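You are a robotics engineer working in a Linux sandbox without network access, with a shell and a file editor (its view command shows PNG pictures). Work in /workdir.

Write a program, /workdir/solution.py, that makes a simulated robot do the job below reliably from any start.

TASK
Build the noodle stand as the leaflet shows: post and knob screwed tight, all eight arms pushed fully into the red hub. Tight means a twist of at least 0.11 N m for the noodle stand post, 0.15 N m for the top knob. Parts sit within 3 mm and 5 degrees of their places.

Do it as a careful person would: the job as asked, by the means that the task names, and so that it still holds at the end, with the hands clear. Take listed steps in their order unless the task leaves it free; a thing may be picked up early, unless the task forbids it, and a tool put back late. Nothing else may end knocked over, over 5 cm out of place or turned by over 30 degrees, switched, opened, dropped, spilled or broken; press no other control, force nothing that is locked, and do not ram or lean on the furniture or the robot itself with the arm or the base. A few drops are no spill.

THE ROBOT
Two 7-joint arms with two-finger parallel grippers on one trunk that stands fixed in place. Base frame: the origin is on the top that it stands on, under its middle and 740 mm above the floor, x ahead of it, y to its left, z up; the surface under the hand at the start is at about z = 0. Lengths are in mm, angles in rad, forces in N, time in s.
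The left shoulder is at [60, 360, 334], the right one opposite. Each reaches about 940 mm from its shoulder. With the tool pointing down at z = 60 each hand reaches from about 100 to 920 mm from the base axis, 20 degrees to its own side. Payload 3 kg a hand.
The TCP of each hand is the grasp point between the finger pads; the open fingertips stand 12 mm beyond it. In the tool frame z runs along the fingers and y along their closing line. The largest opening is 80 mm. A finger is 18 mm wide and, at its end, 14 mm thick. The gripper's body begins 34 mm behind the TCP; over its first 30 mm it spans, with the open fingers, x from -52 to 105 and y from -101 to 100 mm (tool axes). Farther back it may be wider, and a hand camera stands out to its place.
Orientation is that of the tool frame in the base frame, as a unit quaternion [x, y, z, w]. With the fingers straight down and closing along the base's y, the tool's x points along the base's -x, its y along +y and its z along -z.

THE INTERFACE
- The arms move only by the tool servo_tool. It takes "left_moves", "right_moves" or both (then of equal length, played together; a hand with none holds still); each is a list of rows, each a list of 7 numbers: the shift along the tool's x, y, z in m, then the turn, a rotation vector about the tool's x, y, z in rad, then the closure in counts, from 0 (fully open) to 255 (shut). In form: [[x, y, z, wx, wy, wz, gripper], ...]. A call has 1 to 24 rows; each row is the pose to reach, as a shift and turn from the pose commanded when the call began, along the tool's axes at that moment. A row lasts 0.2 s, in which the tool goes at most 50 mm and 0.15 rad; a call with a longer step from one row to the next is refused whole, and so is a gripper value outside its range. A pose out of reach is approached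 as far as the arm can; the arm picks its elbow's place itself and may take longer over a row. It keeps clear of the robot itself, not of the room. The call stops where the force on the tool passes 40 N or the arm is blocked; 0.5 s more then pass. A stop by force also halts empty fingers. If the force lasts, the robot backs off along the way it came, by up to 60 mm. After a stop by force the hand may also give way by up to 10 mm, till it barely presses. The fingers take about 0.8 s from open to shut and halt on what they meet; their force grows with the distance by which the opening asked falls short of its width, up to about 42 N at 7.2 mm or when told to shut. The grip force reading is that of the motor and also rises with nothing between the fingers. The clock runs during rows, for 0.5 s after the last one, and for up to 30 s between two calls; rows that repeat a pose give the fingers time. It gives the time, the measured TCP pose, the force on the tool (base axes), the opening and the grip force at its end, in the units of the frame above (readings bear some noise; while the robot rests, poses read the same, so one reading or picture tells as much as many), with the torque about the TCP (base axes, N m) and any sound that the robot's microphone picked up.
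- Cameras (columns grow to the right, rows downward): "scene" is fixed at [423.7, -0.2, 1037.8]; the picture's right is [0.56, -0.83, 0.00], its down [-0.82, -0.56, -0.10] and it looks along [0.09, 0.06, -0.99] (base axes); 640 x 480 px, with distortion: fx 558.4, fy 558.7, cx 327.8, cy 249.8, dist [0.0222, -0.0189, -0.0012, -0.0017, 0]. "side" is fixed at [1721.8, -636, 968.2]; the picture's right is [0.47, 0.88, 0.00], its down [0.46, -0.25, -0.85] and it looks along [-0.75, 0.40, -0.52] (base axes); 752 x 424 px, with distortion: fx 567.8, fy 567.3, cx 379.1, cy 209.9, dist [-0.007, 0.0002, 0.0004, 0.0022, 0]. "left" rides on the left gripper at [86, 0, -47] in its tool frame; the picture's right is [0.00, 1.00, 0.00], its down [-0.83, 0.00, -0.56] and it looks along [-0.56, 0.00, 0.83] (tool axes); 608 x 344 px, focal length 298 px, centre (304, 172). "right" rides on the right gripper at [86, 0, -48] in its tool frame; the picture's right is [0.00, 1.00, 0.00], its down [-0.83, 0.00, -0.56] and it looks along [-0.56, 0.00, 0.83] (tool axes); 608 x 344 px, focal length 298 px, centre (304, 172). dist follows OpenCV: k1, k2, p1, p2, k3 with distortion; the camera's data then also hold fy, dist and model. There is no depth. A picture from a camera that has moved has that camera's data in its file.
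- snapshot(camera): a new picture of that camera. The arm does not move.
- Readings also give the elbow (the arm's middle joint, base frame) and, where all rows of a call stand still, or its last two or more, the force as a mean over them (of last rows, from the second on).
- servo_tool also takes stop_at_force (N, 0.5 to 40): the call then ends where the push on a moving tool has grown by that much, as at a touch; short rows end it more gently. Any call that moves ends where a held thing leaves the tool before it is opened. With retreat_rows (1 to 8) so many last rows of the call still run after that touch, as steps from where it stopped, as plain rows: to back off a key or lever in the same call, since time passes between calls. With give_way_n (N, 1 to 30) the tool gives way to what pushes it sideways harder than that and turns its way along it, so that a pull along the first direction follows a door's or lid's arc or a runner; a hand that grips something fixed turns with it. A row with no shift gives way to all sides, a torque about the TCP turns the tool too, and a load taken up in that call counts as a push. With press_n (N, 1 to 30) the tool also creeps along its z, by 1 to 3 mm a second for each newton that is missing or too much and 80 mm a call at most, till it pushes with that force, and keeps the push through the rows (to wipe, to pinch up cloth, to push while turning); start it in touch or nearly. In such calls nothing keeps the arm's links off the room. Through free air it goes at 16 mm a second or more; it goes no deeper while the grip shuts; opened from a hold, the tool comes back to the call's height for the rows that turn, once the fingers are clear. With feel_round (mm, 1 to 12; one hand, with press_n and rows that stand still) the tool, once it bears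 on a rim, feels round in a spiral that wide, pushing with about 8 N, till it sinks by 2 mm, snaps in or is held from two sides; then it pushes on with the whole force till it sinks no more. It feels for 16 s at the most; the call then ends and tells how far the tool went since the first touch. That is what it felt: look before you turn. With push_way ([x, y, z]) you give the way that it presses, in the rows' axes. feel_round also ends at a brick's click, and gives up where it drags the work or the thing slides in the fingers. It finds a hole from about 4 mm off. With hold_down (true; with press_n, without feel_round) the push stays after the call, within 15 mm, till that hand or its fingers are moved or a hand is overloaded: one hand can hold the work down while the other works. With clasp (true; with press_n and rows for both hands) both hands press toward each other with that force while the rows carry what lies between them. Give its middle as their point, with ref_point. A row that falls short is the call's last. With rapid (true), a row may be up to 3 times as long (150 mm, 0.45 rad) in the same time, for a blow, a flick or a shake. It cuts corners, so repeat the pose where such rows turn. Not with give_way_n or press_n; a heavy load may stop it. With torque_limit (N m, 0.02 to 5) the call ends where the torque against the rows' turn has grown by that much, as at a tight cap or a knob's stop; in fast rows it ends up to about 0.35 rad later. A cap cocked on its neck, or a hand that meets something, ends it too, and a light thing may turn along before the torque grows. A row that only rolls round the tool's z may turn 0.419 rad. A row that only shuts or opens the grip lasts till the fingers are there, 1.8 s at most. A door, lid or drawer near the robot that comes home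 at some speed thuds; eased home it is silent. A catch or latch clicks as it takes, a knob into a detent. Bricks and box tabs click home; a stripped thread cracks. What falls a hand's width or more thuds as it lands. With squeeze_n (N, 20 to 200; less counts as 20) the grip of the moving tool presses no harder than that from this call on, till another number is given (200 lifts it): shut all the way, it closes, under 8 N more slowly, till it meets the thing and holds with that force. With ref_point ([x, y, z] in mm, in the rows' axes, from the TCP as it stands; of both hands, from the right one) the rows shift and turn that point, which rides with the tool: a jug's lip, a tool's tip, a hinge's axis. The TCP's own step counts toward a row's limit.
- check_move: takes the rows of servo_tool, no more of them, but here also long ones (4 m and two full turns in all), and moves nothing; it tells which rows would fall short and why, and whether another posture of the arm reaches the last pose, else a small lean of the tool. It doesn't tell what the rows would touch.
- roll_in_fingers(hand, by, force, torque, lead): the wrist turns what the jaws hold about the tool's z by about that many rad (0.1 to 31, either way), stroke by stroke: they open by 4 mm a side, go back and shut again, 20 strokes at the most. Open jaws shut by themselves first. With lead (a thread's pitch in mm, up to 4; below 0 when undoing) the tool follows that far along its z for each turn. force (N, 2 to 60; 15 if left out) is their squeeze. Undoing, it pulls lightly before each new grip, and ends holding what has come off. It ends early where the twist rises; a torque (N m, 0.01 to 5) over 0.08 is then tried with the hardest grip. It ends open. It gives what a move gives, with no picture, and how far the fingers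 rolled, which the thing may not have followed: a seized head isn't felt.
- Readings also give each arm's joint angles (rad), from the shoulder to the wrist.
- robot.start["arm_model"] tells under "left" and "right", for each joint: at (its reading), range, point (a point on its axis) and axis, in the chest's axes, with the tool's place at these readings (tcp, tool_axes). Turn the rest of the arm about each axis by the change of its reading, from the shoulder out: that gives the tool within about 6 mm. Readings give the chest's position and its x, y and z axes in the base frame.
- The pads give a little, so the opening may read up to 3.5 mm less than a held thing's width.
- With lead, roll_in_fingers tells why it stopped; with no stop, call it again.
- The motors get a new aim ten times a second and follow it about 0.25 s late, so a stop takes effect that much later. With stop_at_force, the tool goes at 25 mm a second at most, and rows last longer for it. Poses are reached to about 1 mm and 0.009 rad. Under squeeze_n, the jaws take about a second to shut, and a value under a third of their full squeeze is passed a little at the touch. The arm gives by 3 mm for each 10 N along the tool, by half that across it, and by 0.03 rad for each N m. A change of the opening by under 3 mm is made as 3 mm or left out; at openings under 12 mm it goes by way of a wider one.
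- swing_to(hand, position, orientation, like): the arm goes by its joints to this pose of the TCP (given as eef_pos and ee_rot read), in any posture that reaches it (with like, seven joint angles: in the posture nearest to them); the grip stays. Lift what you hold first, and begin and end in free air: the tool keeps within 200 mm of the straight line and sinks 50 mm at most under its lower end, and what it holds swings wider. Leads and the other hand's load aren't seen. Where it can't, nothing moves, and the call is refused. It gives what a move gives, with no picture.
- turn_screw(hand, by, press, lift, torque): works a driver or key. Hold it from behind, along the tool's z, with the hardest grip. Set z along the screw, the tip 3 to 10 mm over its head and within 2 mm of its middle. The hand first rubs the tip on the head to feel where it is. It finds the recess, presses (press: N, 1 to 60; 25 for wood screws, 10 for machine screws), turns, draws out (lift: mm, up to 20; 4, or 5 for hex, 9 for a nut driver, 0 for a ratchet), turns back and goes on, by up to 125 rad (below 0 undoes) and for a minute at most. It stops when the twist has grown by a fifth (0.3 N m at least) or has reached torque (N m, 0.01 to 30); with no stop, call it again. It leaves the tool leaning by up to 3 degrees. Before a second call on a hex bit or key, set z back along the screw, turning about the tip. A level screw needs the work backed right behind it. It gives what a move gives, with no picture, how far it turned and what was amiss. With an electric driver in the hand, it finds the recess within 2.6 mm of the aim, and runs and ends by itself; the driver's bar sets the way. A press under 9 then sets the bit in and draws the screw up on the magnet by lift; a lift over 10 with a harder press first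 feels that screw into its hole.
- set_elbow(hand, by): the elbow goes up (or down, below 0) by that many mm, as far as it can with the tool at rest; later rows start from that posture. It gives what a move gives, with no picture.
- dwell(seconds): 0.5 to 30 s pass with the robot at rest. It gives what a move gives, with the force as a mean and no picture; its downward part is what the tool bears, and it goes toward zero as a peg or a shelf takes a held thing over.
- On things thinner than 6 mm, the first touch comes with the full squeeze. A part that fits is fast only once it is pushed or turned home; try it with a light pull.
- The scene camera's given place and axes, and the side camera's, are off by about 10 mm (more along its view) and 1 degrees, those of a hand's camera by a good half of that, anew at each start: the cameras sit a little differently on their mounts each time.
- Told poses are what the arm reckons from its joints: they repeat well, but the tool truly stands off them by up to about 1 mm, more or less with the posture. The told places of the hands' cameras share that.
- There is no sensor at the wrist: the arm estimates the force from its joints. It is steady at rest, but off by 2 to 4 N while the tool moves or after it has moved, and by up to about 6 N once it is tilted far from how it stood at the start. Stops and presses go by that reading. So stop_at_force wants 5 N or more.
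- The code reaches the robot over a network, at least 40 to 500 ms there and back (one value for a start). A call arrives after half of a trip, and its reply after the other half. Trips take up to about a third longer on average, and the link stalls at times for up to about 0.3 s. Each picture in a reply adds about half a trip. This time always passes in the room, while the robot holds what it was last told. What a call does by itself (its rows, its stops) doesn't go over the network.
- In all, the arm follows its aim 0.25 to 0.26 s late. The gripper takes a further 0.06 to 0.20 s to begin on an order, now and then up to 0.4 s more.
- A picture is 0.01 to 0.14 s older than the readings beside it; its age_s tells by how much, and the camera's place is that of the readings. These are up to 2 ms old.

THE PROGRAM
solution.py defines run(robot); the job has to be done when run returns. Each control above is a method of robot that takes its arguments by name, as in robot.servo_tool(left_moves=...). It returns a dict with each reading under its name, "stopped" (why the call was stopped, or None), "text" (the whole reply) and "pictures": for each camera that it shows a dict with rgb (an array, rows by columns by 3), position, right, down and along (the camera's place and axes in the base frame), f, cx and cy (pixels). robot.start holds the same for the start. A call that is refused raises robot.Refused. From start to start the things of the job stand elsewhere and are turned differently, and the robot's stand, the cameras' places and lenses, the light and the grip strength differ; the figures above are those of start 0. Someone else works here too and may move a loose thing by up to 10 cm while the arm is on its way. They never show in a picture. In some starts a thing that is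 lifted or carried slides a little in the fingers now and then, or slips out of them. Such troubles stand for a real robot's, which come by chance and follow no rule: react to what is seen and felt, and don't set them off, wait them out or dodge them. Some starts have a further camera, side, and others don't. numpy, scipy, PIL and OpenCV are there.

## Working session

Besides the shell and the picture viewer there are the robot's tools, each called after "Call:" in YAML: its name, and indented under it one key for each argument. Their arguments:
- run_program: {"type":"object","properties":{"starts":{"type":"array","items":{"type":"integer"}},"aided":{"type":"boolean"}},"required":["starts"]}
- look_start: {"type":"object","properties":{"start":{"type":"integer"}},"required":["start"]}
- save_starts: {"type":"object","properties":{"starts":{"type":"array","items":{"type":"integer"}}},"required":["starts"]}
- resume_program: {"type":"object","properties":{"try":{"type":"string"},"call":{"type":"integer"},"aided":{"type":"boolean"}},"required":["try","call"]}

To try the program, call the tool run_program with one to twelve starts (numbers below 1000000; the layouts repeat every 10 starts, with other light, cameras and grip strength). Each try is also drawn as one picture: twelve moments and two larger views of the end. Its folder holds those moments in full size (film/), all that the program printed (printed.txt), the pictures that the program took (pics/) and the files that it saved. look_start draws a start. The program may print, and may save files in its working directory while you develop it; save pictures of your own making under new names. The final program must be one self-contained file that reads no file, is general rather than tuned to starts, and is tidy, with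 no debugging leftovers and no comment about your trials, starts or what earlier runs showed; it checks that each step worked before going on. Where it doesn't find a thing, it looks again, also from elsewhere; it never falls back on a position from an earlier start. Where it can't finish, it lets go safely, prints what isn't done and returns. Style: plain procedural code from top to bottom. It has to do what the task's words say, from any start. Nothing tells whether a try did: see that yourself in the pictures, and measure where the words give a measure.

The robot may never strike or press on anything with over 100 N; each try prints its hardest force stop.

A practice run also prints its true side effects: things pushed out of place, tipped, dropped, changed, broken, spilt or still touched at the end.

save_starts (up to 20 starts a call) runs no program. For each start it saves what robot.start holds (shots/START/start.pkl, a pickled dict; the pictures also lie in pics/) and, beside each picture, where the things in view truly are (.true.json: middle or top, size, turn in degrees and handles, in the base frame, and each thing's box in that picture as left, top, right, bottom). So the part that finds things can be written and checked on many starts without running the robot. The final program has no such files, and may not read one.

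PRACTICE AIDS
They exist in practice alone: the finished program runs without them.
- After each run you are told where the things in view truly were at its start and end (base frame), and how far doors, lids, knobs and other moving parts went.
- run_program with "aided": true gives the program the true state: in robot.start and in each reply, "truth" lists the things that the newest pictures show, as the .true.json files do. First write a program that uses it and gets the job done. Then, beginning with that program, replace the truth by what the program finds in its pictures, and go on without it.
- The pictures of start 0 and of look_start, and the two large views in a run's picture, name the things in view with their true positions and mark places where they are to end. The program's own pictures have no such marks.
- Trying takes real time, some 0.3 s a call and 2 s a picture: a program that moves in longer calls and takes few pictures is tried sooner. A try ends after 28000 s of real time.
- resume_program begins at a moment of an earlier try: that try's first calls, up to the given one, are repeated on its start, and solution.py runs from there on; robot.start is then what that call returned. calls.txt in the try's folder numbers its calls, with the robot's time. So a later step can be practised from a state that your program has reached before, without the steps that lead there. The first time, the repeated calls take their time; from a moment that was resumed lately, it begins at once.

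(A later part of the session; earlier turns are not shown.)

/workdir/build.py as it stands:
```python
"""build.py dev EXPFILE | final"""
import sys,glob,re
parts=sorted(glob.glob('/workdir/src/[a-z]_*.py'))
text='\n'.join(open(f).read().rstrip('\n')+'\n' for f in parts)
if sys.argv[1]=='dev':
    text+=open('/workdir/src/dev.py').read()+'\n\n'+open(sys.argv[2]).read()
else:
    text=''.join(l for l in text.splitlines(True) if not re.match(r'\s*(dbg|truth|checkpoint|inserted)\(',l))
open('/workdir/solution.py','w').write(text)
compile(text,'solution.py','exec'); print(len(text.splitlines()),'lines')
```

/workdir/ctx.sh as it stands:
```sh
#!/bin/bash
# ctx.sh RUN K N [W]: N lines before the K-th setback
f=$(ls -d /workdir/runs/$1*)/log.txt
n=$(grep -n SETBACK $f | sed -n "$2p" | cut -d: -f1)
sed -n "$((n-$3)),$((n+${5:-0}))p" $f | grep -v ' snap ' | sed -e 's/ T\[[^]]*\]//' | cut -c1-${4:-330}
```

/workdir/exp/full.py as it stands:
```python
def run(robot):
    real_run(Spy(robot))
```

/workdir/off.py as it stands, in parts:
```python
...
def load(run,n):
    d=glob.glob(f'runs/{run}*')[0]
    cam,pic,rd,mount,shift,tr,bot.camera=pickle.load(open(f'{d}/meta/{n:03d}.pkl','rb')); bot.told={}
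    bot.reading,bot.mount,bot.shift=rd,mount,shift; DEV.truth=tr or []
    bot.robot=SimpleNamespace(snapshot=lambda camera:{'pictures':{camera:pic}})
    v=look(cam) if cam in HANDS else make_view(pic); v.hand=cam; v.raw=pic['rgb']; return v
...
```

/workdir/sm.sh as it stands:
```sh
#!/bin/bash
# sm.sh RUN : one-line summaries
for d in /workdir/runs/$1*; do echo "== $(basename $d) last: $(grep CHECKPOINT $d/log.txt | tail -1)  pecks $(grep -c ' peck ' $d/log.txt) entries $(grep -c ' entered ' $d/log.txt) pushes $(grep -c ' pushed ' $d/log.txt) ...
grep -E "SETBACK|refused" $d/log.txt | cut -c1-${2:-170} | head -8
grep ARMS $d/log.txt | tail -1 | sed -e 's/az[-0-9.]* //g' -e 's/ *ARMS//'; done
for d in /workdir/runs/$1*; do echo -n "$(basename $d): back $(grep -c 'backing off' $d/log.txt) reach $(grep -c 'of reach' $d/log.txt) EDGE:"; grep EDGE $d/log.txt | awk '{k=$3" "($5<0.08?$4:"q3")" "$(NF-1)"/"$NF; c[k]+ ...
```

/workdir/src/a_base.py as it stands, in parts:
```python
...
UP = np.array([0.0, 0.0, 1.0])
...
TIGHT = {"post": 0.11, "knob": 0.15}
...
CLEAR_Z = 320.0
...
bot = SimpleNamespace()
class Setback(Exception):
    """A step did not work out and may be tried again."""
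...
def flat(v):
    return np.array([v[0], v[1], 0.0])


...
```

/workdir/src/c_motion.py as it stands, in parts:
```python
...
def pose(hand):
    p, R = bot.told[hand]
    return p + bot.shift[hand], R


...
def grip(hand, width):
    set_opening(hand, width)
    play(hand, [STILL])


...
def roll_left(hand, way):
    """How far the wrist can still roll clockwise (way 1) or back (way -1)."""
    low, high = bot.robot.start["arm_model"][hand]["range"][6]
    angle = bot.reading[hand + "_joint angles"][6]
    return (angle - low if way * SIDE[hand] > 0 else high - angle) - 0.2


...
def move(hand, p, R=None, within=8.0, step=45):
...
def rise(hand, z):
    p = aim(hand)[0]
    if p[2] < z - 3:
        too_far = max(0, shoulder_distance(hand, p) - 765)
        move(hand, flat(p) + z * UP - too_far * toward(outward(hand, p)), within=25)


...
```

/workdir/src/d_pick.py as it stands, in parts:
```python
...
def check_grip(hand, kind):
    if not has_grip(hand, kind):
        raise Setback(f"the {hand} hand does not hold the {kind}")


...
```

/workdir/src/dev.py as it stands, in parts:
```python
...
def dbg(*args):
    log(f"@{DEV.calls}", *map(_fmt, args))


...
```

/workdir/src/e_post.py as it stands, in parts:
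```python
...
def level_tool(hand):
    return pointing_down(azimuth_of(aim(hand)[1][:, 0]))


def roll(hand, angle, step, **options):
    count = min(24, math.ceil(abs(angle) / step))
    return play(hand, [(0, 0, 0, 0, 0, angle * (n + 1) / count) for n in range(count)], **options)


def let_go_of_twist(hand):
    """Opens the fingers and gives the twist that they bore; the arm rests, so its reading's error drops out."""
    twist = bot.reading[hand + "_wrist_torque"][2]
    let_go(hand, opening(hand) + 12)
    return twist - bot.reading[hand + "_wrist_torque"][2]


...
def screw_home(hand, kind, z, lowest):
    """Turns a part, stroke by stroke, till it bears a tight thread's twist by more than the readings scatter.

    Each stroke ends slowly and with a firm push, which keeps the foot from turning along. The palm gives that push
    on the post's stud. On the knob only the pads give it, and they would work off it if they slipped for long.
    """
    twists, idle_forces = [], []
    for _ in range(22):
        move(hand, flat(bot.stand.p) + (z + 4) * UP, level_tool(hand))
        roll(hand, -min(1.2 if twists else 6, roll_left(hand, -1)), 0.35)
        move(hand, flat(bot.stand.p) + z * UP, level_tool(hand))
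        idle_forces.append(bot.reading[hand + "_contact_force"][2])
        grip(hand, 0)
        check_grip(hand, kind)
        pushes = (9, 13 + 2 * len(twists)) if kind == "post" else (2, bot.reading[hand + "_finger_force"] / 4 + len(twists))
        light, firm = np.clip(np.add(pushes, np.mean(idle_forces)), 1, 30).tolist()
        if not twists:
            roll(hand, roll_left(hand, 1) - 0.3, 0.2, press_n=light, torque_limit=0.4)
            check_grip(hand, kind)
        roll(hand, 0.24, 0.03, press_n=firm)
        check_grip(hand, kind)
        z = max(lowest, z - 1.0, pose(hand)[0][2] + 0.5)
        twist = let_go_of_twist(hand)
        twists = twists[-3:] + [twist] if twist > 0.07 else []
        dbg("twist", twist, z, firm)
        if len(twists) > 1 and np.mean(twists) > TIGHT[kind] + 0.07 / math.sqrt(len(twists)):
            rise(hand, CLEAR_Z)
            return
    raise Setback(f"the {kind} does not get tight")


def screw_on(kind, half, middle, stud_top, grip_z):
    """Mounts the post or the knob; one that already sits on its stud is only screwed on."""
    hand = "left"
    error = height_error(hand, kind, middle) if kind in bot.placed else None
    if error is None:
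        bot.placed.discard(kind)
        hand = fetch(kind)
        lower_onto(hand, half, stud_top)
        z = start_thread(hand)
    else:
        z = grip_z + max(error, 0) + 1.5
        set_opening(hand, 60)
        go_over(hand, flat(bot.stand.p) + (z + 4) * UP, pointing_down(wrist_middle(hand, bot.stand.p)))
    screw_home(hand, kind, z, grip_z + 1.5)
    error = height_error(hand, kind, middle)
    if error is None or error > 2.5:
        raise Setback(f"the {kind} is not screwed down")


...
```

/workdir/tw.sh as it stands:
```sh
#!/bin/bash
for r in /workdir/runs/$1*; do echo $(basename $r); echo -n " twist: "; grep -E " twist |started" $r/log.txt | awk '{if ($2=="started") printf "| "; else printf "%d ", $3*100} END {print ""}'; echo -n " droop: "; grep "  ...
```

```bash
cd /workdir && python3 - <<'E'
t=open('src/e_post.py').read()
a=t.index('    twists, idle_forces = [], []'); b=t.index('def screw_on')
t=t[:a]+'''    twists, idle_forces = [], []
    for _ in range(24):
        move(hand, flat(bot.stand.p) + (z + 14) * UP, level_tool(hand), within=15)
        roll(hand, -min(1.2 if twists else 6, roll_left(hand, -1)), 0.35)
        idle_forces.append(bot.reading[hand + "_contact_force"][2])
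        move(hand, flat(bot.stand.p) + z * UP, level_tool(hand))
        grip(hand, 0)
        check_grip(hand, kind)
        pushes = (9, 14) if kind == "post" else (2, bot.reading[hand + "_finger_force"] / 5)
        light, firm = np.clip(np.add(pushes, np.mean(idle_forces)), 1, 30).tolist()
        if not twists:
            roll(hand, roll_left(hand, 1) - 0.3, 0.2, press_n=light, torque_limit=0.4)
            check_grip(hand, kind)
        roll(hand, 0.27, 0.045, press_n=firm)
        check_grip(hand, kind)
        z = max(lowest, z - 1.0, pose(hand)[0][2] + 0.5)
        twist = let_go_of_twist(hand)
        twists = twists[-5:] + [twist] if twist > 0.07 else []
        dbg("twist", twist, z, firm)
        if len(twists) >= 3 and np.mean(twists) > TIGHT[kind] + 0.06 / math.sqrt(len(twists)):
            rise(hand, CLEAR_Z)
            return
    raise Setback(f"the {kind} does not get tight")


'''+t[b:]
t=t.replace("    if error is None or error > 2.5:\n        raise Setback(f\"the {kind} is not screwed down\")","    if error is None or error > 1.6:\n        raise Setback(f\"the {kind} is not screwed down\")")
open('src/e_post.py','w').write(t)
E
grep -h " height <" runs/04[257]*/log.txt runs/03[579]*/log.txt | awk '{k=substr($3,2); v[k]=v[k]" "sprintf("%.1f",$NF)} END{for(k in v) print k, v[k]}'; for r in 047_start40 047_start44; do ./ctx.sh $r $(grep SETBACK runs/$r/log.txt | grep -n "go into" | cut -d: -f1) 26 230 | grep "^@" ; done
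```

```text
hub  0.5 -0.3 -0.6 -0.3 -0.8 0.3 -0.2 -0.4 -0.3 -0.8 0.0 -0.5 -0.5 0.1 -0.1 -0.3 -0.3 -0.4 0.0 -1.0 -1.0 -0.6 -0.1 -0.2 0.4 -0.3 -0.4 -0.1 -0.3 -0.8 -0.6 -0.6
knob  -0.3 -0.6 0.1 0.1 -0.2 0.5 0.1 -0.4 0.5 0.5 -0.2 -0.5 -0.2 0.0 0.3 0.4 -0.0 -0.2 0.6 -0.0 0.3 -0.1 -0.3 -0.8 -0.9 -0.6 -0.3 -0.0 -0.1 0.7 0.1 0.3 -0.6 -0.0 -0.5 -0.0
post  -0.2 0.2 -0.8 -0.5 -0.4 -0.3 -0.1 -0.3 -1.0 -0.2 -0.7 -0.0 -0.3 1.1 0.1 -0.4 -0.6 0.2 -0.7 0.1 -0.8 1.0 -0.6 -0.5 -1.7 -0.6 -0.6 0.2 -0.4 0.4 -0.1 -0.2 -0.1 -0.6 -0.7 -0.6 -0.9
@832 held <arm [-37.4, -0.6, -1.1] z[-1.0, 0.008, 0.016] s0.79> -> <arm [-36.0, -0.4, 4.7] z[-0.996, 0.006, 0.084] s0.47> TRUE [-36.5   1.1   5.1] t87
@835 side <crown [433.3, -6.7, 198.9] yaw137.6 s0.84> [-0.48 -0.16 -0.08]
@835 held <arm [-37.4, -0.6, -1.1] z[-1.0, 0.008, 0.016] s0.79> -> <arm [-36.2, -0.7, 3.0] z[-0.996, 0.006, 0.09] s0.69> TRUE [-36.7   0.9   4.6] t87
@837 side <crown [433.4, -6.7, 198.9] yaw137.6 s0.85> [-0.42 -0.15 -0.09]
@837 held <arm [-36.2, -0.7, 3.0] z[-0.996, 0.006, 0.09] s0.69> -> <arm [-35.9, -0.7, 3.2] z[-0.996, 0.007, 0.084] s0.74> TRUE [-35.8   0.6   4.5] t91
@845 stand <crown [433.7, -6.4, 199.0] yaw136.9 s0.87>
@845 held <arm [-35.9, -0.7, 3.2] z[-0.996, 0.007, 0.084] s0.74> -> <arm [-36.8, 0.8, 4.8] z[-0.997, 0.001, 0.073] s0.73> TRUE [-36.2   0.3   5.6] t89
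@845 front [ 28.17 -27.32  -0.22]
@847 entered 27.256
@850 SETBACK mount_arm the arm does not go into the hole
@781 side <crown [487.4, -118.0, 199.0] yaw-60.6 s0.92> [-0.09  0.35  0.04]
@781 held <arm [-34.2, -0.2, -0.8] z[-1.0, 0.001, -0.001] s0.85> -> <arm [-34.4, -0.2, 0.8] z[-1.0, -0.0, 0.002] s0.96> TRUE [-35.2   0.   -0.2] t90
@783 side <crown [487.4, -118.1, 199.0] yaw-60.6 s0.92> [-0.13  0.34 -0.  ]
@783 held <arm [-34.4, -0.2, 0.8] z[-1.0, -0.0, 0.002] s0.96> -> <arm [-34.6, -0.2, 0.8] z[-1.0, -0.001, 0.003] s0.97> TRUE [-35.4   0.3   0.4] t90
@791 stand <crown [487.4, -117.9, 199.0] yaw-60.8 s0.94>
@791 held <arm [-34.6, -0.2, 0.8] z[-1.0, -0.001, 0.003] s0.97> -> <arm [-35.5, 0.9, 0.5] z[-1.0, 0.0, 0.003] s0.81> TRUE [-35.3   0.4   2.5] t88
@791 front [34.6  17.86 -0.25]
@793 entered 28.063
@796 SETBACK mount_arm the arm does not go into the hole
```

```bash
cd /workdir && python3 build.py dev exp/full.py
```

```text
1670 lines
```

Call:
run_program:
  starts: [32,47,48,49,50,51,52,53]
  aided: true

```text
start 32: the program ran to its end; ended at 1256 s after 823 calls; force stops 0; side effects: none; picture: runs/048_start32/film.png
truly, at the start (base frame, mm): noodle stand foot middle [572.0, -129.0, 20.0], turned 12.0 degrees; arm hub middle [404.0, 126.0, 22.0], turned 178.0 degrees; drying arm middle [627.0, -393.0, 23.0], turned -1.0 degrees; drying arm middle [585.0, -392.0, 23.0], turned -1.0 degrees; drying arm middle [543.0, -391.0, 23.0], turned -1.0 degrees; drying arm middle [501.0, -390.0, 23.0], turned -1.0 degrees; drying arm middle [619.0, 148.0, 23.0], turned -180.0 degrees; drying arm middle [577.0, 148.0, 23.0], turned -180.0 degrees; drying arm middle [535.0, 148.0, 23.0], turned -180.0 degrees; drying arm middle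 [493.0, 148.0, 23.0], turned -180.0 degrees; noodle stand post middle [440.0, -398.0, 30.0], turned -1.0 degrees; top knob middle [418.0, 270.0, 28.0], turned -94.0 degrees; left noodle board middle [521.0, -395.0, 13.0], turned 89.0 degrees; right noodle board middle [513.0, 152.0, 11.0], turned 90.0 degrees
truly, at the end (base frame, mm): noodle stand foot middle [573.0, -131.0, 20.0], turned 62.0 degrees; arm hub middle [573.0, -131.0, 199.0], turned -33.0 degrees; drying arm middle [593.0, -224.0, 196.0], turned 1.0 degrees; drying arm middle [552.0, -38.0, 196.0], turned -178.0 degrees; drying arm middle [479.0, -151.0, 196.0], turned -89.0 degrees; drying arm middle [666.0, -111.0, 196.0], turned 91.0 degrees; drying arm middle [653.0, -182.0, 196.0], turned 68.0 degrees; drying arm middle [492.0, -80.0, 196.0], turned -111.0 degrees; drying arm middle [522.0, -211.0, 196.0], turned -21.0 degrees; drying arm middle [623.0, -50.0, 196.0], turned 159.0 degrees; noodle stand post middle [573.0, -131.0, 126.0], turned -84.0 degrees; top knob middle [573.0, -131.0, 231.0], turned 178.0 degrees; left noodle board middle [523.0, -395.0, 13.0], turned 89.0 degrees; small yellow t-shirt middle [167.0, -580.0, 38.0], its own corners (two of the hem, then the upper outer ends) [[166.0, -568.0, 27.0], [153.0, -586.0, 5.0], [226.0, -602.0, 5.0], [85.0, -620.0, 7.0]], the middle of its top edge [160.0, -641.0, 5.0], 18% lying open; ironing basket middle [170.0, -587.0, 23.0], turned 180.0 degrees
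the stand is built

start 47: the program ran to its end; ended at 1136 s after 801 calls; force stops 0; side effects: none; picture: runs/048_start47/film.png
truly, at the start (base frame, mm): noodle stand foot middle [523.0, -104.0, 20.0], turned -173.0 degrees; arm hub middle [390.0, 76.0, 22.0], turned -111.0 degrees; drying arm middle [626.0, -380.0, 23.0], turned -3.0 degrees; drying arm middle [584.0, -378.0, 23.0], turned -3.0 degrees; drying arm middle [542.0, -376.0, 23.0], turned -3.0 degrees; drying arm middle [500.0, -375.0, 23.0], turned -3.0 degrees; drying arm middle [618.0, 152.0, 23.0], turned 179.0 degrees; drying arm middle [576.0, 153.0, 23.0], turned 179.0 degrees; drying arm middle [534.0, 154.0, 23.0], turned 179.0 degrees; drying arm middle [492.0, 155.0, 23.0], turned 179.0 degrees; noodle stand post middle [439.0, -381.0, 30.0], turned -3.0 degrees; top knob middle [430.0, 238.0, 28.0], turned 9.0 degrees; right noodle board middle [513.0, 158.0, 11.0], turned 89.0 degrees; left noodle board middle [520.0, -380.0, 13.0], turned 87.0 degrees; noodle stand leaflet middle [203.0, -37.0, 133.0], turned 91.0 degrees
truly, at the end (base frame, mm): noodle stand foot middle [523.0, -105.0, 20.0], turned 129.0 degrees; arm hub middle [522.0, -105.0, 199.0], turned -53.0 degrees; drying arm middle [617.0, -119.0, 196.0], turned 71.0 degrees; drying arm middle [509.0, -200.0, 196.0], turned -19.0 degrees; drying arm middle [428.0, -93.0, 196.0], turned -109.0 degrees; drying arm middle [535.0, -11.0, 196.0], turned 3.0 degrees; drying arm middle [598.0, -48.0, 196.0], turned 138.0 degrees; drying arm middle [579.0, -182.0, 196.0], turned 47.0 degrees; drying arm middle [464.0, -30.0, 196.0], turned -132.0 degrees; drying arm middle [447.0, -163.0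, 196.0], turned -42.0 degrees; noodle stand post middle [523.0, -105.0, 126.0], turned 167.0 degrees; top knob middle [523.0, -105.0, 231.0], turned 167.0 degrees; left noodle board middle [518.0, -380.0, 13.0], turned 87.0 degrees; small yellow t-shirt middle [167.0, -579.0, 38.0], its own corners (two of the hem, then the upper outer ends) [[167.0, -568.0, 27.0], [153.0, -586.0, 5.0], [226.0, -602.0, 5.0], [85.0, -620.0, 7.0]], the middle of its top edge [160.0, -641.0, 5.0], 18% lying open; ironing basket middle [170.0, -587.0, 23.0], turned -180.0 degrees
setback: the arm does not go into the hole
the stand is built

start 48: the program ran to its end; ended at 1035 s after 792 calls; force stops 0; side effects: none; picture: runs/048_start48/film.png
truly, at the start (base frame, mm): noodle stand foot middle [572.0, -128.0, 20.0], turned 1.0 degrees; arm hub middle [430.0, -10.0, 22.0], turned -52.0 degrees; drying arm middle [625.0, -430.0, 23.0], turned -2.0 degrees; drying arm middle [583.0, -428.0, 23.0], turned -2.0 degrees; drying arm middle [541.0, -427.0, 23.0], turned -2.0 degrees; drying arm middle [499.0, -425.0, 23.0], turned -2.0 degrees; drying arm middle [621.0, 101.0, 23.0], turned 180.0 degrees; drying arm middle [579.0, 101.0, 23.0], turned 180.0 degrees; drying arm middle [537.0, 101.0, 23.0], turned 180.0 degrees; drying arm middle [495.0, 101.0, 23.0], turned 180.0 degrees; noodle stand post middle [438.0, -432.0, 30.0], turned -2.0 degrees; top knob middle [674.0, 152.0, 19.0], turned -26.0 degrees; right noodle board middle [515.0, 105.0, 11.0], turned 90.0 degrees; left noodle board middle [519.0, -430.0, 13.0], turned 88.0 degrees
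truly, at the end (base frame, mm): noodle stand foot middle [572.0, -129.0, 20.0], turned 8.0 degrees; arm hub middle [572.0, -129.0, 199.0], turned 56.0 degrees; drying arm middle [665.0, -110.0, 196.0], turned 91.0 degrees; drying arm middle [553.0, -36.0, 196.0], turned -179.0 degrees; drying arm middle [478.0, -148.0, 196.0], turned -89.0 degrees; drying arm middle [590.0, -223.0, 196.0], turned 1.0 degrees; drying arm middle [651.0, -182.0, 196.0], turned 67.0 degrees; drying arm middle [492.0, -77.0, 196.0], turned -113.0 degrees; drying arm middle [519.0, -208.0, 196.0], turned -23.0 degrees; drying arm middle [624.0, -50.0, 196.0], turned 157.0 degrees; noodle stand post middle [572.0, -129.0, 126.0], turned -127.0 degrees; top knob middle [572.0, -129.0, 231.0], turned -160.0 degrees; left noodle board middle [521.0, -430.0, 13.0], turned 88.0 degrees; small yellow t-shirt middle [167.0, -630.0, 38.0], its own corners (two of the hem, then the upper outer ends) [[166.0, -618.0, 27.0], [153.0, -636.0, 5.0], [226.0, -652.0, 5.0], [85.0, -670.0, 7.0]], the middle of its top edge [160.0, -691.0, 5.0], 18% lying open; ironing basket middle [170.0, -637.0, 23.0], turned 180.0 degrees
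the stand is built

start 49: the program ran to its end; ended at 1157 s after 765 calls; force stops 0; side effects: none; picture: runs/048_start49/film.png
truly, at the start (base frame, mm): noodle stand foot middle [582.0, -100.0, 20.0], turned 108.0 degrees; arm hub middle [437.0, 113.0, 22.0], turned 75.0 degrees; drying arm middle [621.0, -371.0, 23.0], turned 0.0 degrees; drying arm middle [579.0, -371.0, 23.0], turned 0.0 degrees; drying arm middle [537.0, -371.0, 23.0], turned 0.0 degrees; drying arm middle [495.0, -371.0, 23.0], turned 0.0 degrees; drying arm middle [621.0, 151.0, 23.0], turned 180.0 degrees; drying arm middle [579.0, 151.0, 23.0], turned 180.0 degrees; drying arm middle [537.0, 151.0, 23.0], turned 180.0 degrees; drying arm middle [495.0, 151.0, 23.0], turned 180.0 degrees; noodle stand post middle [434.0, -380.0, 30.0], turned 0.0 degrees; top knob middle [455.0, 219.0, 28.0], turned 100.0 degrees; left noodle board middle [515.0, -375.0, 13.0], turned 90.0 degrees; right noodle board middle [515.0, 155.0, 11.0], turned 90.0 degrees
truly, at the end (base frame, mm): noodle stand foot middle [584.0, -101.0, 20.0], turned 69.0 degrees; arm hub middle [584.0, -101.0, 199.0], turned 144.0 degrees; drying arm middle [490.0, -116.0, 196.0], turned -92.0 degrees; drying arm middle [569.0, -7.0, 196.0], turned 178.0 degrees; drying arm middle [600.0, -195.0, 196.0], turned -1.0 degrees; drying arm middle [678.0, -87.0, 196.0], turned 88.0 degrees; drying arm middle [529.0, -179.0, 196.0], turned -25.0 degrees; drying arm middle [506.0, -46.0, 196.0], turned -114.0 degrees; drying arm middle [662.0, -156.0, 196.0], turned 65.0 degrees; drying arm middle [640.0, -24.0, 196.0], turned 155.0 degrees; noodle stand post middle [584.0, -101.0, 126.0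], turned -171.0 degrees; top knob middle [584.0, -101.0, 231.0], turned -85.0 degrees; left noodle board middle [515.0, -375.0, 13.0], turned 90.0 degrees; small yellow t-shirt middle [167.0, -580.0, 38.0], its own corners (two of the hem, then the upper outer ends) [[166.0, -568.0, 27.0], [153.0, -586.0, 5.0], [226.0, -602.0, 5.0], [85.0, -620.0, 7.0]], the middle of its top edge [160.0, -641.0, 5.0], 18% lying open; ironing basket middle [170.0, -587.0, 23.0], turned 180.0 degrees
the stand is built

start 50: the program ran to its end; ended at 1291 s after 852 calls; force stops 0; side effects: none; picture: runs/048_start50/film.png
truly, at the start (base frame, mm): noodle stand foot middle [434.0, -7.0, 20.0], turned 112.0 degrees; arm hub middle [242.0, 79.0, 22.0], turned 135.0 degrees; drying arm middle [695.0, -112.0, 23.0], turned 48.0 degrees; drying arm middle [666.0, -143.0, 23.0], turned 48.0 degrees; drying arm middle [638.0, -174.0, 23.0], turned 48.0 degrees; drying arm middle [610.0, -205.0, 23.0], turned 48.0 degrees; drying arm middle [332.0, 263.0, 23.0], turned -135.0 degrees; drying arm middle [302.0, 233.0, 23.0], turned -135.0 degrees; drying arm middle [273.0, 204.0, 23.0], turned -135.0 degrees; drying arm middle [243.0, 174.0, 23.0], turned -135.0 degrees; noodle stand post middle [575.0, -256.0, 30.0], turned 48.0 degrees; top knob middle [166.0, 183.0, 28.0], turned -173.0 degrees; left noodle board middle [626.0, -193.0, 13.0], turned 138.0 degrees; noodle stand leaflet middle [234.0, -226.0, 133.0], turned 123.0 degrees; right noodle board middle [254.0, 191.0, 11.0], turned 135.0 degrees
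truly, at the end (base frame, mm): noodle stand foot middle [434.0, -7.0, 20.0], turned -37.0 degrees; arm hub middle [435.0, -6.0, 199.0], turned 91.0 degrees; drying arm middle [503.0, -72.0, 196.0], turned 35.0 degrees; drying arm middle [368.0, -74.0, 196.0], turned -55.0 degrees; drying arm middle [502.0, 62.0, 196.0], turned -34.0 degrees; drying arm middle [367.0, 61.0, 196.0], turned -145.0 degrees; drying arm middle [530.0, -5.0, 196.0], turned -79.0 degrees; drying arm middle [436.0, -101.0, 196.0], turned -168.0 degrees; drying arm middle [339.0, -6.0, 196.0], turned 101.0 degrees; drying arm middle [433.0, 90.0, 196.0], turned 12.0 degrees; noodle stand post middle [434.0, -7.0, 126.0], turned 75.0 degrees; top knob middle [434.0, -7.0, 231.0], turned 131.0 degrees; small yellow t-shirt middle [528.0, -574.0, 38.0], its own corners (two of the hem, then the upper outer ends) [[519.0, -566.0, 27.0], [523.0, -589.0, 5.0], [585.0, -548.0, 5.0], [499.0, -661.0, 7.0]], the middle of its top edge [566.0, -622.0, 5.0], 18% lying open; ironing basket middle [536.0, -577.0, 23.0], turned -135.0 degrees
the stand is built

start 51: the program ran to its end; ended at 1421 s after 955 calls; force stops 0; side effects: none; picture: runs/048_start51/film.png
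truly, at the start (base frame, mm): noodle stand foot middle [466.0, 20.0, 20.0], turned -125.0 degrees; arm hub middle [204.0, 63.0, 22.0], turned -148.0 degrees; drying arm middle [694.0, -102.0, 23.0], turned 48.0 degrees; drying arm middle [666.0, -133.0, 23.0], turned 48.0 degrees; drying arm middle [638.0, -164.0, 23.0], turned 48.0 degrees; drying arm middle [610.0, -196.0, 23.0], turned 48.0 degrees; drying arm middle [328.0, 256.0, 23.0], turned -136.0 degrees; drying arm middle [298.0, 227.0, 23.0], turned -136.0 degrees; drying arm middle [268.0, 198.0, 23.0], turned -136.0 degrees; drying arm middle [238.0, 168.0, 23.0], turned -136.0 degrees; noodle stand post middle [576.0, -247.0, 30.0], turned 48.0 degrees; top knob middle [117.0, 148.0, 28.0], turned -59.0 degrees; noodle stand leaflet middle [343.0, -260.0, 133.0], turned 134.0 degrees; left noodle board middle [626.0, -183.0, 13.0], turned 138.0 degrees; right noodle board middle [250.0, 185.0, 11.0], turned 134.0 degrees
truly, at the end (base frame, mm): noodle stand foot middle [466.0, 21.0, 20.0], turned 1.0 degrees; arm hub middle [466.0, 21.0, 199.0], turned 96.0 degrees; drying arm middle [405.0, -52.0, 196.0], turned -51.0 degrees; drying arm middle [392.0, 82.0, 196.0], turned -140.0 degrees; drying arm middle [526.0, 95.0, 196.0], turned 130.0 degrees; drying arm middle [540.0, -39.0, 196.0], turned 40.0 degrees; drying arm middle [476.0, -73.0, 196.0], turned -163.0 degrees; drying arm middle [456.0, 116.0, 196.0], turned 17.0 degrees; drying arm middle [561.0, 31.0, 196.0], turned -73.0 degrees; drying arm middle [371.0, 12.0, 196.0], turned 106.0 degrees; noodle stand post middle [466.0, 21.0, 126.0], turned -5.0 degrees; top knob middle [466.0, 21.0, 231.0], turned -179.0 degrees; small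 yellow t-shirt middle [528.0, -575.0, 38.0], its own corners (two of the hem, then the upper outer ends) [[519.0, -567.0, 27.0], [522.0, -589.0, 5.0], [585.0, -548.0, 5.0], [499.0, -661.0, 7.0]], the middle of its top edge [566.0, -623.0, 5.0], 18% lying open; ironing basket middle [535.0, -578.0, 23.0], turned -135.0 degrees; noodle stand leaflet middle [343.0, -260.0, 133.0], turned 134.0 degrees
setback: the arm does not go into the hole
the stand is built

start 52: the program ran to its end; ended at 1308 s after 761 calls; force stops 0; side effects: none; picture: runs/048_start52/film.png
truly, at the start (base frame, mm): noodle stand foot middle [572.0, -128.0, 20.0], turned 12.0 degrees; arm hub middle [404.0, 126.0, 22.0], turned 178.0 degrees; drying arm middle [627.0, -393.0, 23.0], turned -1.0 degrees; drying arm middle [585.0, -392.0, 23.0], turned -1.0 degrees; drying arm middle [543.0, -391.0, 23.0], turned -1.0 degrees; drying arm middle [501.0, -390.0, 23.0], turned -1.0 degrees; drying arm middle [619.0, 148.0, 23.0], turned -180.0 degrees; drying arm middle [577.0, 148.0, 23.0], turned -180.0 degrees; drying arm middle [535.0, 148.0, 23.0], turned -180.0 degrees; drying arm middle [493.0, 148.0, 23.0], turned -180.0 degrees; noodle stand post middle [440.0, -398.0, 30.0], turned -1.0 degrees; top knob middle [418.0, 270.0, 28.0], turned -94.0 degrees; right noodle board middle [513.0, 152.0, 11.0], turned 90.0 degrees; left noodle board middle [521.0, -394.0, 13.0], turned 89.0 degrees; noodle stand leaflet middle [218.0, -46.0, 133.0], turned 94.0 degrees
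truly, at the end (base frame, mm): noodle stand foot middle [571.0, -129.0, 20.0], turned -33.0 degrees; arm hub middle [571.0, -129.0, 199.0], turned -123.0 degrees; drying arm middle [590.0, -222.0, 196.0], turned 1.0 degrees; drying arm middle [477.0, -149.0, 196.0], turned -89.0 degrees; drying arm middle [551.0, -35.0, 196.0], turned -179.0 degrees; drying arm middle [664.0, -109.0, 196.0], turned 91.0 degrees; drying arm middle [651.0, -180.0, 196.0], turned 68.0 degrees; drying arm middle [490.0, -78.0, 196.0], turned -112.0 degrees; drying arm middle [519.0, -209.0, 196.0], turned -22.0 degrees; drying arm middle [622.0, -49.0, 196.0], turned 158.0 degrees; noodle stand post middle [571.0, -129.0, 126.0], turned -178.0 degrees; top knob middle [571.0, -129.0, 231.0], turned 82.0 degrees; left noodle board middle [520.0, -394.0, 13.0], turned 89.0 degrees; small yellow t-shirt middle [167.0, -579.0, 38.0], its own corners (two of the hem, then the upper outer ends) [[167.0, -568.0, 27.0], [153.0, -586.0, 5.0], [226.0, -602.0, 5.0], [85.0, -620.0, 7.0]], the middle of its top edge [160.0, -641.0, 5.0], 18% lying open; ironing basket middle [170.0, -587.0, 23.0], turned -180.0 degrees
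the stand is built

start 53: the program ran to its end; ended at 1069 s after 753 calls; force stops 0; side effects: none; picture: runs/048_start53/film.png
truly, at the start (base frame, mm): noodle stand foot middle [475.0, -120.0, 20.0], turned 82.0 degrees; arm hub middle [427.0, 85.0, 22.0], turned 90.0 degrees; drying arm middle [609.0, -372.0, 23.0], turned 2.0 degrees; drying arm middle [567.0, -374.0, 23.0], turned 2.0 degrees; drying arm middle [525.0, -375.0, 23.0], turned 2.0 degrees; drying arm middle [483.0, -376.0, 23.0], turned 2.0 degrees; drying arm middle [621.0, 151.0, 23.0], turned 180.0 degrees; drying arm middle [579.0, 151.0, 23.0], turned 180.0 degrees; drying arm middle [537.0, 151.0, 23.0], turned 180.0 degrees; drying arm middle [495.0, 151.0, 23.0], turned 180.0 degrees; noodle stand post middle [422.0, -387.0, 30.0], turned 2.0 degrees; top knob middle [409.0, 176.0, 28.0], turned 72.0 degrees; right noodle board middle [515.0, 155.0, 11.0], turned 90.0 degrees; left noodle board middle [503.0, -380.0, 13.0], turned 92.0 degrees; noodle stand leaflet middle [186.0, -11.0, 133.0], turned 84.0 degrees
truly, at the end (base frame, mm): noodle stand foot middle [475.0, -122.0, 20.0], turned 17.0 degrees; arm hub middle [475.0, -122.0, 199.0], turned 120.0 degrees; drying arm middle [567.0, -147.0, 196.0], turned 64.0 degrees; drying arm middle [450.0, -214.0, 196.0], turned -26.0 degrees; drying arm middle [383.0, -97.0, 196.0], turned -116.0 degrees; drying arm middle [500.0, -30.0, 196.0], turned 154.0 degrees; drying arm middle [558.0, -74.0, 196.0], turned 131.0 degrees; drying arm middle [523.0, -204.0, 196.0], turned 41.0 degrees; drying arm middle [393.0, -170.0, 196.0], turned -49.0 degrees; drying arm middle [428.0, -39.0, 196.0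], turned -140.0 degrees; noodle stand post middle [475.0, -122.0, 126.0], turned 155.0 degrees; top knob middle [475.0, -122.0, 231.0], turned -148.0 degrees; left noodle board middle [504.0, -380.0, 13.0], turned 92.0 degrees; small yellow t-shirt middle [167.0, -579.0, 38.0], its own corners (two of the hem, then the upper outer ends) [[167.0, -568.0, 27.0], [153.0, -586.0, 5.0], [226.0, -602.0, 5.0], [85.0, -620.0, 7.0]], the middle of its top edge [160.0, -641.0, 5.0], 18% lying open; ironing basket middle [170.0, -587.0, 23.0], turned -180.0 degrees
the stand is built
```

```bash
cd /workdir && sed -i 's/REL: "; grep " REL " $r\/log.txt | awk/REL: "; awk "\/CHECKPOINT 4\/{f=1} f" $r\/log.txt | grep " REL " | awk/' tw.sh && ./tw.sh 048; ./sm.sh 048 | grep -v EDGE
```

```text
048_start32
 twist: | 4 -7 25 16 13 | 0 2 0 3 6 2 -1 25 18 3 12 15 14 10 34 27 
 droop: 2 5 2 3 6 7 5 6  sides: 16 REL: -146/-98 -146/-99 -147/-98 last -146/-98
048_start47
 twist: | 1 3 25 31 32 | 1 1 -5 -1 3 3 27 37 43 
 droop: 1 -0 -1 2 2 4 2 2  sides: 18 REL: 38/-1 38/0 last 38/0
048_start48
 twist: | 5 4 18 24 13 | 1 4 5 -3 2 1 19 13 16 16 15 17 7 26 25 9 
 droop: -0 -1 0 1 2 1 1 1  sides: 16 REL: -135/-34 -135/-33 -134/-34 last -135/-33
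048_start49
 twist: | 1 -3 33 39 36 | 3 11 -2 2 4 3 3 28 22 32 
 droop: 0 1 1 -0 3 2 5 5  sides: 16 REL: 120/85 119/86 120/86 last 120/86
048_start50
 twist: | 5 1 34 28 31 | -2 -2 -1 2 4 1 44 28 33 
 droop: 1 2 3 2 1 1 -2 3  sides: 22 REL: 113/54 113/55 112/55 112/56 last 112/56
048_start51
 twist: | 6 6 14 21 24 | 4 2 -2 -7 1 0 38 34 39 
 droop: -3 -4 -2 -5 -2 -3 -1 -3  sides: 27 REL: -5/-174 -6/-174 -6/-173 last -6/-174
048_start52
 twist: | 1 1 22 9 15 | -1 -4 4 2 2 1 28 28 28 
 droop: 5 3 6 6 3 3 2 3  sides: 19 REL: -145/-101 -146/-100 -146/-101 -145/-100 last -145/-100
048_start53
 twist: | 0 0 24 28 25 | 1 -2 3 1 -1 7 27 28 25 
 droop: 1 2 1 0 3 4 3 2  sides: 16 REL: 138/57 139/57 139/56 last 138/57
== 048_start32 last: @823 CHECKPOINT 13  pecks 8 entries 8 pushes 8 butts 0
 hub [ 573. -131.  199.] -33.0 0 | r95.1 z196 t92; r95.3 z196 t92; r96.1 z196 t92; r95.1 z196 t92; r94.9 z196 t92; r95.7 z196 t92; r94.9 z196 t92; r95.2 z196 t92
== 048_start47 last: @801 CHECKPOINT 13  pecks 3 entries 9 pushes 8 butts 0
@365 SETBACK mount_arm the arm does not go into the hole
 hub [ 522. -105.  199.] -53.0 0 | r96.0 z196 t92; r95.9 z196 t92; r94.8 z196 t92; r94.9 z196 t92; r95.0 z196 t92; r95.8 z196 t92; r94.8 z196 t92; r94.8 z196 t92
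== 048_start48 last: @792 CHECKPOINT 13  pecks 3 entries 8 pushes 8 butts 0
 hub [ 572. -129.  199.] 56.0 0 | r94.9 z196 t92; r94.9 z196 t92; r95.9 z196 t92; r95.7 z196 t92; r95.1 z196 t92; r95.4 z196 t92; r95.1 z196 t92; r94.6 z196 t92
== 048_start49 last: @765 CHECKPOINT 13  pecks 4 entries 8 pushes 8 butts 0
 hub [ 584. -101.  199.] 144.0 0 | r95.2 z196 t92; r95.2 z196 t92; r95.4 z196 t92; r95.0 z196 t92; r95.4 z196 t92; r95.4 z196 t92; r95.4 z196 t92; r95.2 z196 t92
== 048_start50 last: @852 CHECKPOINT 13  pecks 3 entries 8 pushes 8 butts 0
 hub [435.  -6. 199.] 91.0 0 | r94.8 z196 t92; r95.5 z196 t92; r95.5 z196 t92; r95.5 z196 t92; r95.0 z196 t92; r95.0 z196 t92; r96.0 z196 t92; r96.0 z196 t92
== 048_start51 last: @955 CHECKPOINT 13  pecks 3 entries 9 pushes 8 butts 0
@790 SETBACK mount_arm the arm does not go into the hole
 hub [466.  21. 199.] 96.0 0 | r95.1 z196 t92; r95.9 z196 t92; r95.3 z196 t92; r95.3 z196 t92; r94.5 z196 t92; r95.5 z196 t92; r95.5 z196 t92; r95.4 z196 t92
== 048_start52 last: @761 CHECKPOINT 13  pecks 3 entries 8 pushes 8 butts 0
 hub [ 571. -129.  199.] -123.0 0 | r94.9 z196 t92; r96.1 z196 t92; r96.1 z196 t92; r95.1 z196 t92; r94.9 z196 t92; r95.7 z196 t92; r95.4 z196 t92; r94.9 z196 t92
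== 048_start53 last: @753 CHECKPOINT 13  pecks 3 entries 8 pushes 8 butts 0
 hub [ 475. -122.  199.] 120.0 0 | r95.3 z196 t92; r95.3 z196 t92; r95.3 z196 t92; r95.3 z196 t92; r95.9 z196 t92; r95.0 z196 t92; r95.0 z196 t92; r95.4 z196 t92
```

```bash
cd /workdir; python3 - <<'E'
import json,glob
f=glob.glob('shots/2/pics/*scene.true.json')[0]
d=json.load(open(f))
d=d if isinstance(d,list) else d.get('things',d)
seen=set()
for t in d:
    if t['name'] not in seen: print(t); seen.add(t['name'])
E
grep -E " peck |held <(post|hub|knob)" runs/048_start32/log.txt | cut -c1-200; for r in 048_start47 048_start51; do ./ctx.sh $r 1 22 230 | grep "^@" | grep -v stand; done
```

```text
{'name': 'noodle stand foot', 'centre': [572.0, -129.0, 20.0], 'size': [170.0, 170.0, 40.0], 'yaw': 12.0, 'tilt': 0, 'foot_top_z': [0.0, 40.0], 'box': [259, 227, 333, 300]}
{'name': 'arm hub', 'centre': [404.0, 126.0, 22.0], 'size': [58.0, 58.0, 26.0], 'yaw': 178.0, 'tilt': 0, 'foot_top_z': [9.0, 35.0], 'box': [206, 148, 233, 175]}
{'name': 'drying arm', 'centre': [627.0, -393.0, 23.0], 'size': [12.0, 12.0, 168.0], 'yaw': -1.0, 'tilt': 90, 'foot_top_z': [16.0, 30.0], 'box': [323, 340, 330, 417]}
{'name': 'noodle stand post', 'centre': [440.0, -398.0, 30.0], 'size': [26.0, 26.0, 200.0], 'yaw': -1.0, 'tilt': 90, 'foot_top_z': [16.0, 44.0], 'box': [237, 358, 249, 433]}
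{'name': 'top knob', 'centre': [418.0, 270.0, 28.0], 'size': [32.0, 32.0, 38.0], 'yaw': -94.0, 'tilt': 0, 'foot_top_z': [9.0, 47.0], 'box': [221, 94, 229, 104]}
{'name': 'right noodle board', 'centre': [513.0, 152.0, 11.0], 'size': [260.0, 250.0, 21.0], 'yaw': 90.0, 'tilt': 0, 'foot_top_z': [0.0, 21.0], 'box': [212, 96, 320, 206]}
{'name': 'left noodle board', 'centre': [521.0, -395.0, 13.0], 'size': [260.0, 250.0, 26.0], 'yaw': 89.0, 'tilt': 0, 'foot_top_z': [0.0, 26.0], 'box': [224, 322, 337, 443]}
{'name': 'noodle stand leaflet', 'centre': [218.0, -46.0, 133.0], 'size': [420.0, 193.0, 265.0], 'yaw': 94.0, 'tilt': 0, 'foot_top_z': [0.0, 265.0], 'box': [65, 115, 187, 333]}
@53 held <post [0.3, 0.0, 0.2] z[-1.0, -0.002, -0.003] s0.00> -> <post [0.8, 0.3, -1.0] z[-1.0, 0.004, -0.013] s0.70> TRUE [-18.8  -0.7   0.8] t90
@56 held <post [0.8, 0.3, -1.0] z[-1.0, 0.004, -0.013] s0.70> -> <post [0.7, 0.3, -0.8] z[-1.0, 0.003, -0.014] s0.67> TRUE [-19.1  -0.5   0.4] t1
@70 held <post [0.7, -0.3, 86.0] z[-0.0, 0.004, -1.0] s0.00> -> <post [0.7, -0.8, 84.0] z[-0.015, 0.004, -1.0] s0.54> TRUE [ 0.4 -0.8 66.3] t0
@74 peck [0. 0. 0.] [ 1.54  0.61 42.45]
@76 held <post [0.7, -0.8, 84.0] z[-0.015, 0.004, -1.0] s0.54> -> <post [1.0, -0.4, 80.9] z[-0.025, -0.001, -1.0] s0.51> TRUE [-0.  -0.  66.1] t1
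@80 peck [0. 0. 0.] [ 0.78 -0.44 45.38]
@82 held <post [1.0, -0.4, 80.9] z[-0.025, -0.001, -1.0] s0.51> -> <post [1.0, -0.3, 80.4] z[-0.026, -0.003, -1.0] s0.50> TRUE [-0.7 -0.2 65.9] t1
@86 peck [1.04 0.6  0.  ] [ 1.97 -0.39 46.09]
@88 held <post [1.0, -0.3, 80.4] z[-0.026, -0.003, -1.0] s0.50> -> <post [1.0, -0.3, 80.3] z[-0.027, -0.003, -1.0] s0.51> TRUE [-0.3 -0.1 66.1] t1
@92 peck [0.  1.2 0. ] [ 0.01  0.64 46.15]
@94 held <post [1.0, -0.3, 80.3] z[-0.027, -0.003, -1.0] s0.51> -> <post [1.0, -0.2, 80.0] z[-0.029, -0.003, -1.0] s0.51> TRUE [-0.4 -0.  66. ] t1
@98 peck [-1.04  0.6   0.  ] [-0.07  0.83 46.62]
@100 held <post [1.0, -0.2, 80.0] z[-0.029, -0.003, -1.0] s0.51> -> <post [1.0, -0.2, 81.0] z[-0.023, -0.003, -1.0] s0.51> TRUE [-0.3  0.2 66.1] t2
@104 peck [-1.04 -0.6   0.  ] [ 1.03  0.05 35.48]
@164 held <hub [-0.3, -0.0, 2.8] z[-0.002, 0.002, -1.0] s0.00> -> <hub [-0.4, -0.4, 2.8] z[0.006, 0.002, -1.0] s0.99> TRUE [-0.1 -0.4  3.8] t0
@168 held <hub [-0.4, -0.4, 2.8] z[0.006, 0.002, -1.0] s0.99> -> <hub [-0.3, -0.5, 2.8] z[-0.0, 0.001, -1.0] s0.98> TRUE [0.  0.5 3.9] t0
@172 peck [0. 0. 0.] [  0.08  -0.15 191.86]
@198 held <knob [0.1, 0.0, 6.9] z[-0.0, -0.002, -1.0] s0.00> -> <knob [0.5, -0.4, 6.7] z[0.044, -0.0, -0.999] s0.94> TRUE [ 0.5 -0.3  7.7] t0
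@202 held <knob [0.5, -0.4, 6.7] z[0.044, -0.0, -0.999] s0.94> -> <knob [1.2, -0.4, 6.1] z[0.052, 0.0, -0.999] s0.94> TRUE [ 0.4 -0.3  8. ] t3
@206 peck [0. 0. 0.] [ -0.44  -0.72 221.26]
@350 side <crown [525.4, -103.7, 199.0] yaw-134.8 s0.81> [-0.63 -0.22  0.04]
@350 held <arm [-35.2, 0.0, -0.9] z[-1.0, -0.001, -0.015] s0.89> -> <arm [-36.4, 0.1, 1.3] z[-1.0, -0.003, -0.01] s0.78> TRUE [-37.2   2.    0.3] t89
@352 side <crown [525.4, -103.7, 199.1] yaw-134.8 s0.81> [-0.62 -0.2   0.09]
@352 held <arm [-36.4, 0.1, 1.3] z[-1.0, -0.003, -0.01] s0.78> -> <arm [-36.2, 0.1, 1.1] z[-1.0, -0.002, -0.009] s0.79> TRUE [-37.    0.7   0.6] t90
@360 held <arm [-36.2, 0.1, 1.1] z[-1.0, -0.002, -0.009] s0.79> -> <arm [-36.1, 0.5, 1.6] z[-1.0, -0.0, -0.011] s0.78> TRUE [-37.    1.    1.9] t88
@360 front [ 27.56 -28.85  -0.35]
@362 entered 27.861
@365 SETBACK mount_arm the arm does not go into the hole
@775 side <crown [466.0, 21.3, 199.3] yaw95.3 s0.83> [-0.54 -0.18  0.29]
@775 held <arm [-35.5, -0.3, -0.7] z[-1.0, 0.002, -0.013] s0.91> -> <arm [-35.5, -0.3, 0.3] z[-1.0, 0.002, 0.014] s0.63> TRUE [-36.6   1.7   1. ] t90
@777 side <crown [466.0, 21.4, 199.4] yaw95.3 s0.84> [-0.52 -0.11  0.39]
@777 held <arm [-35.5, -0.3, 0.3] z[-1.0, 0.002, 0.014] s0.63> -> <arm [-35.2, -0.3, 0.7] z[-1.0, 0.003, 0.012] s0.62> TRUE [-36.2   1.    1. ] t91
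@785 held <arm [-35.2, -0.3, 0.7] z[-1.0, 0.003, 0.012] s0.62> -> <arm [-35.1, 1.4, 2.1] z[-1.0, -0.0, 0.003] s0.65> TRUE [-37.    1.1   0.8] t91
@785 front [ 29.79 -26.58  -0.53]
@787 entered 25.352
@790 SETBACK mount_arm the arm does not go into the hole
```

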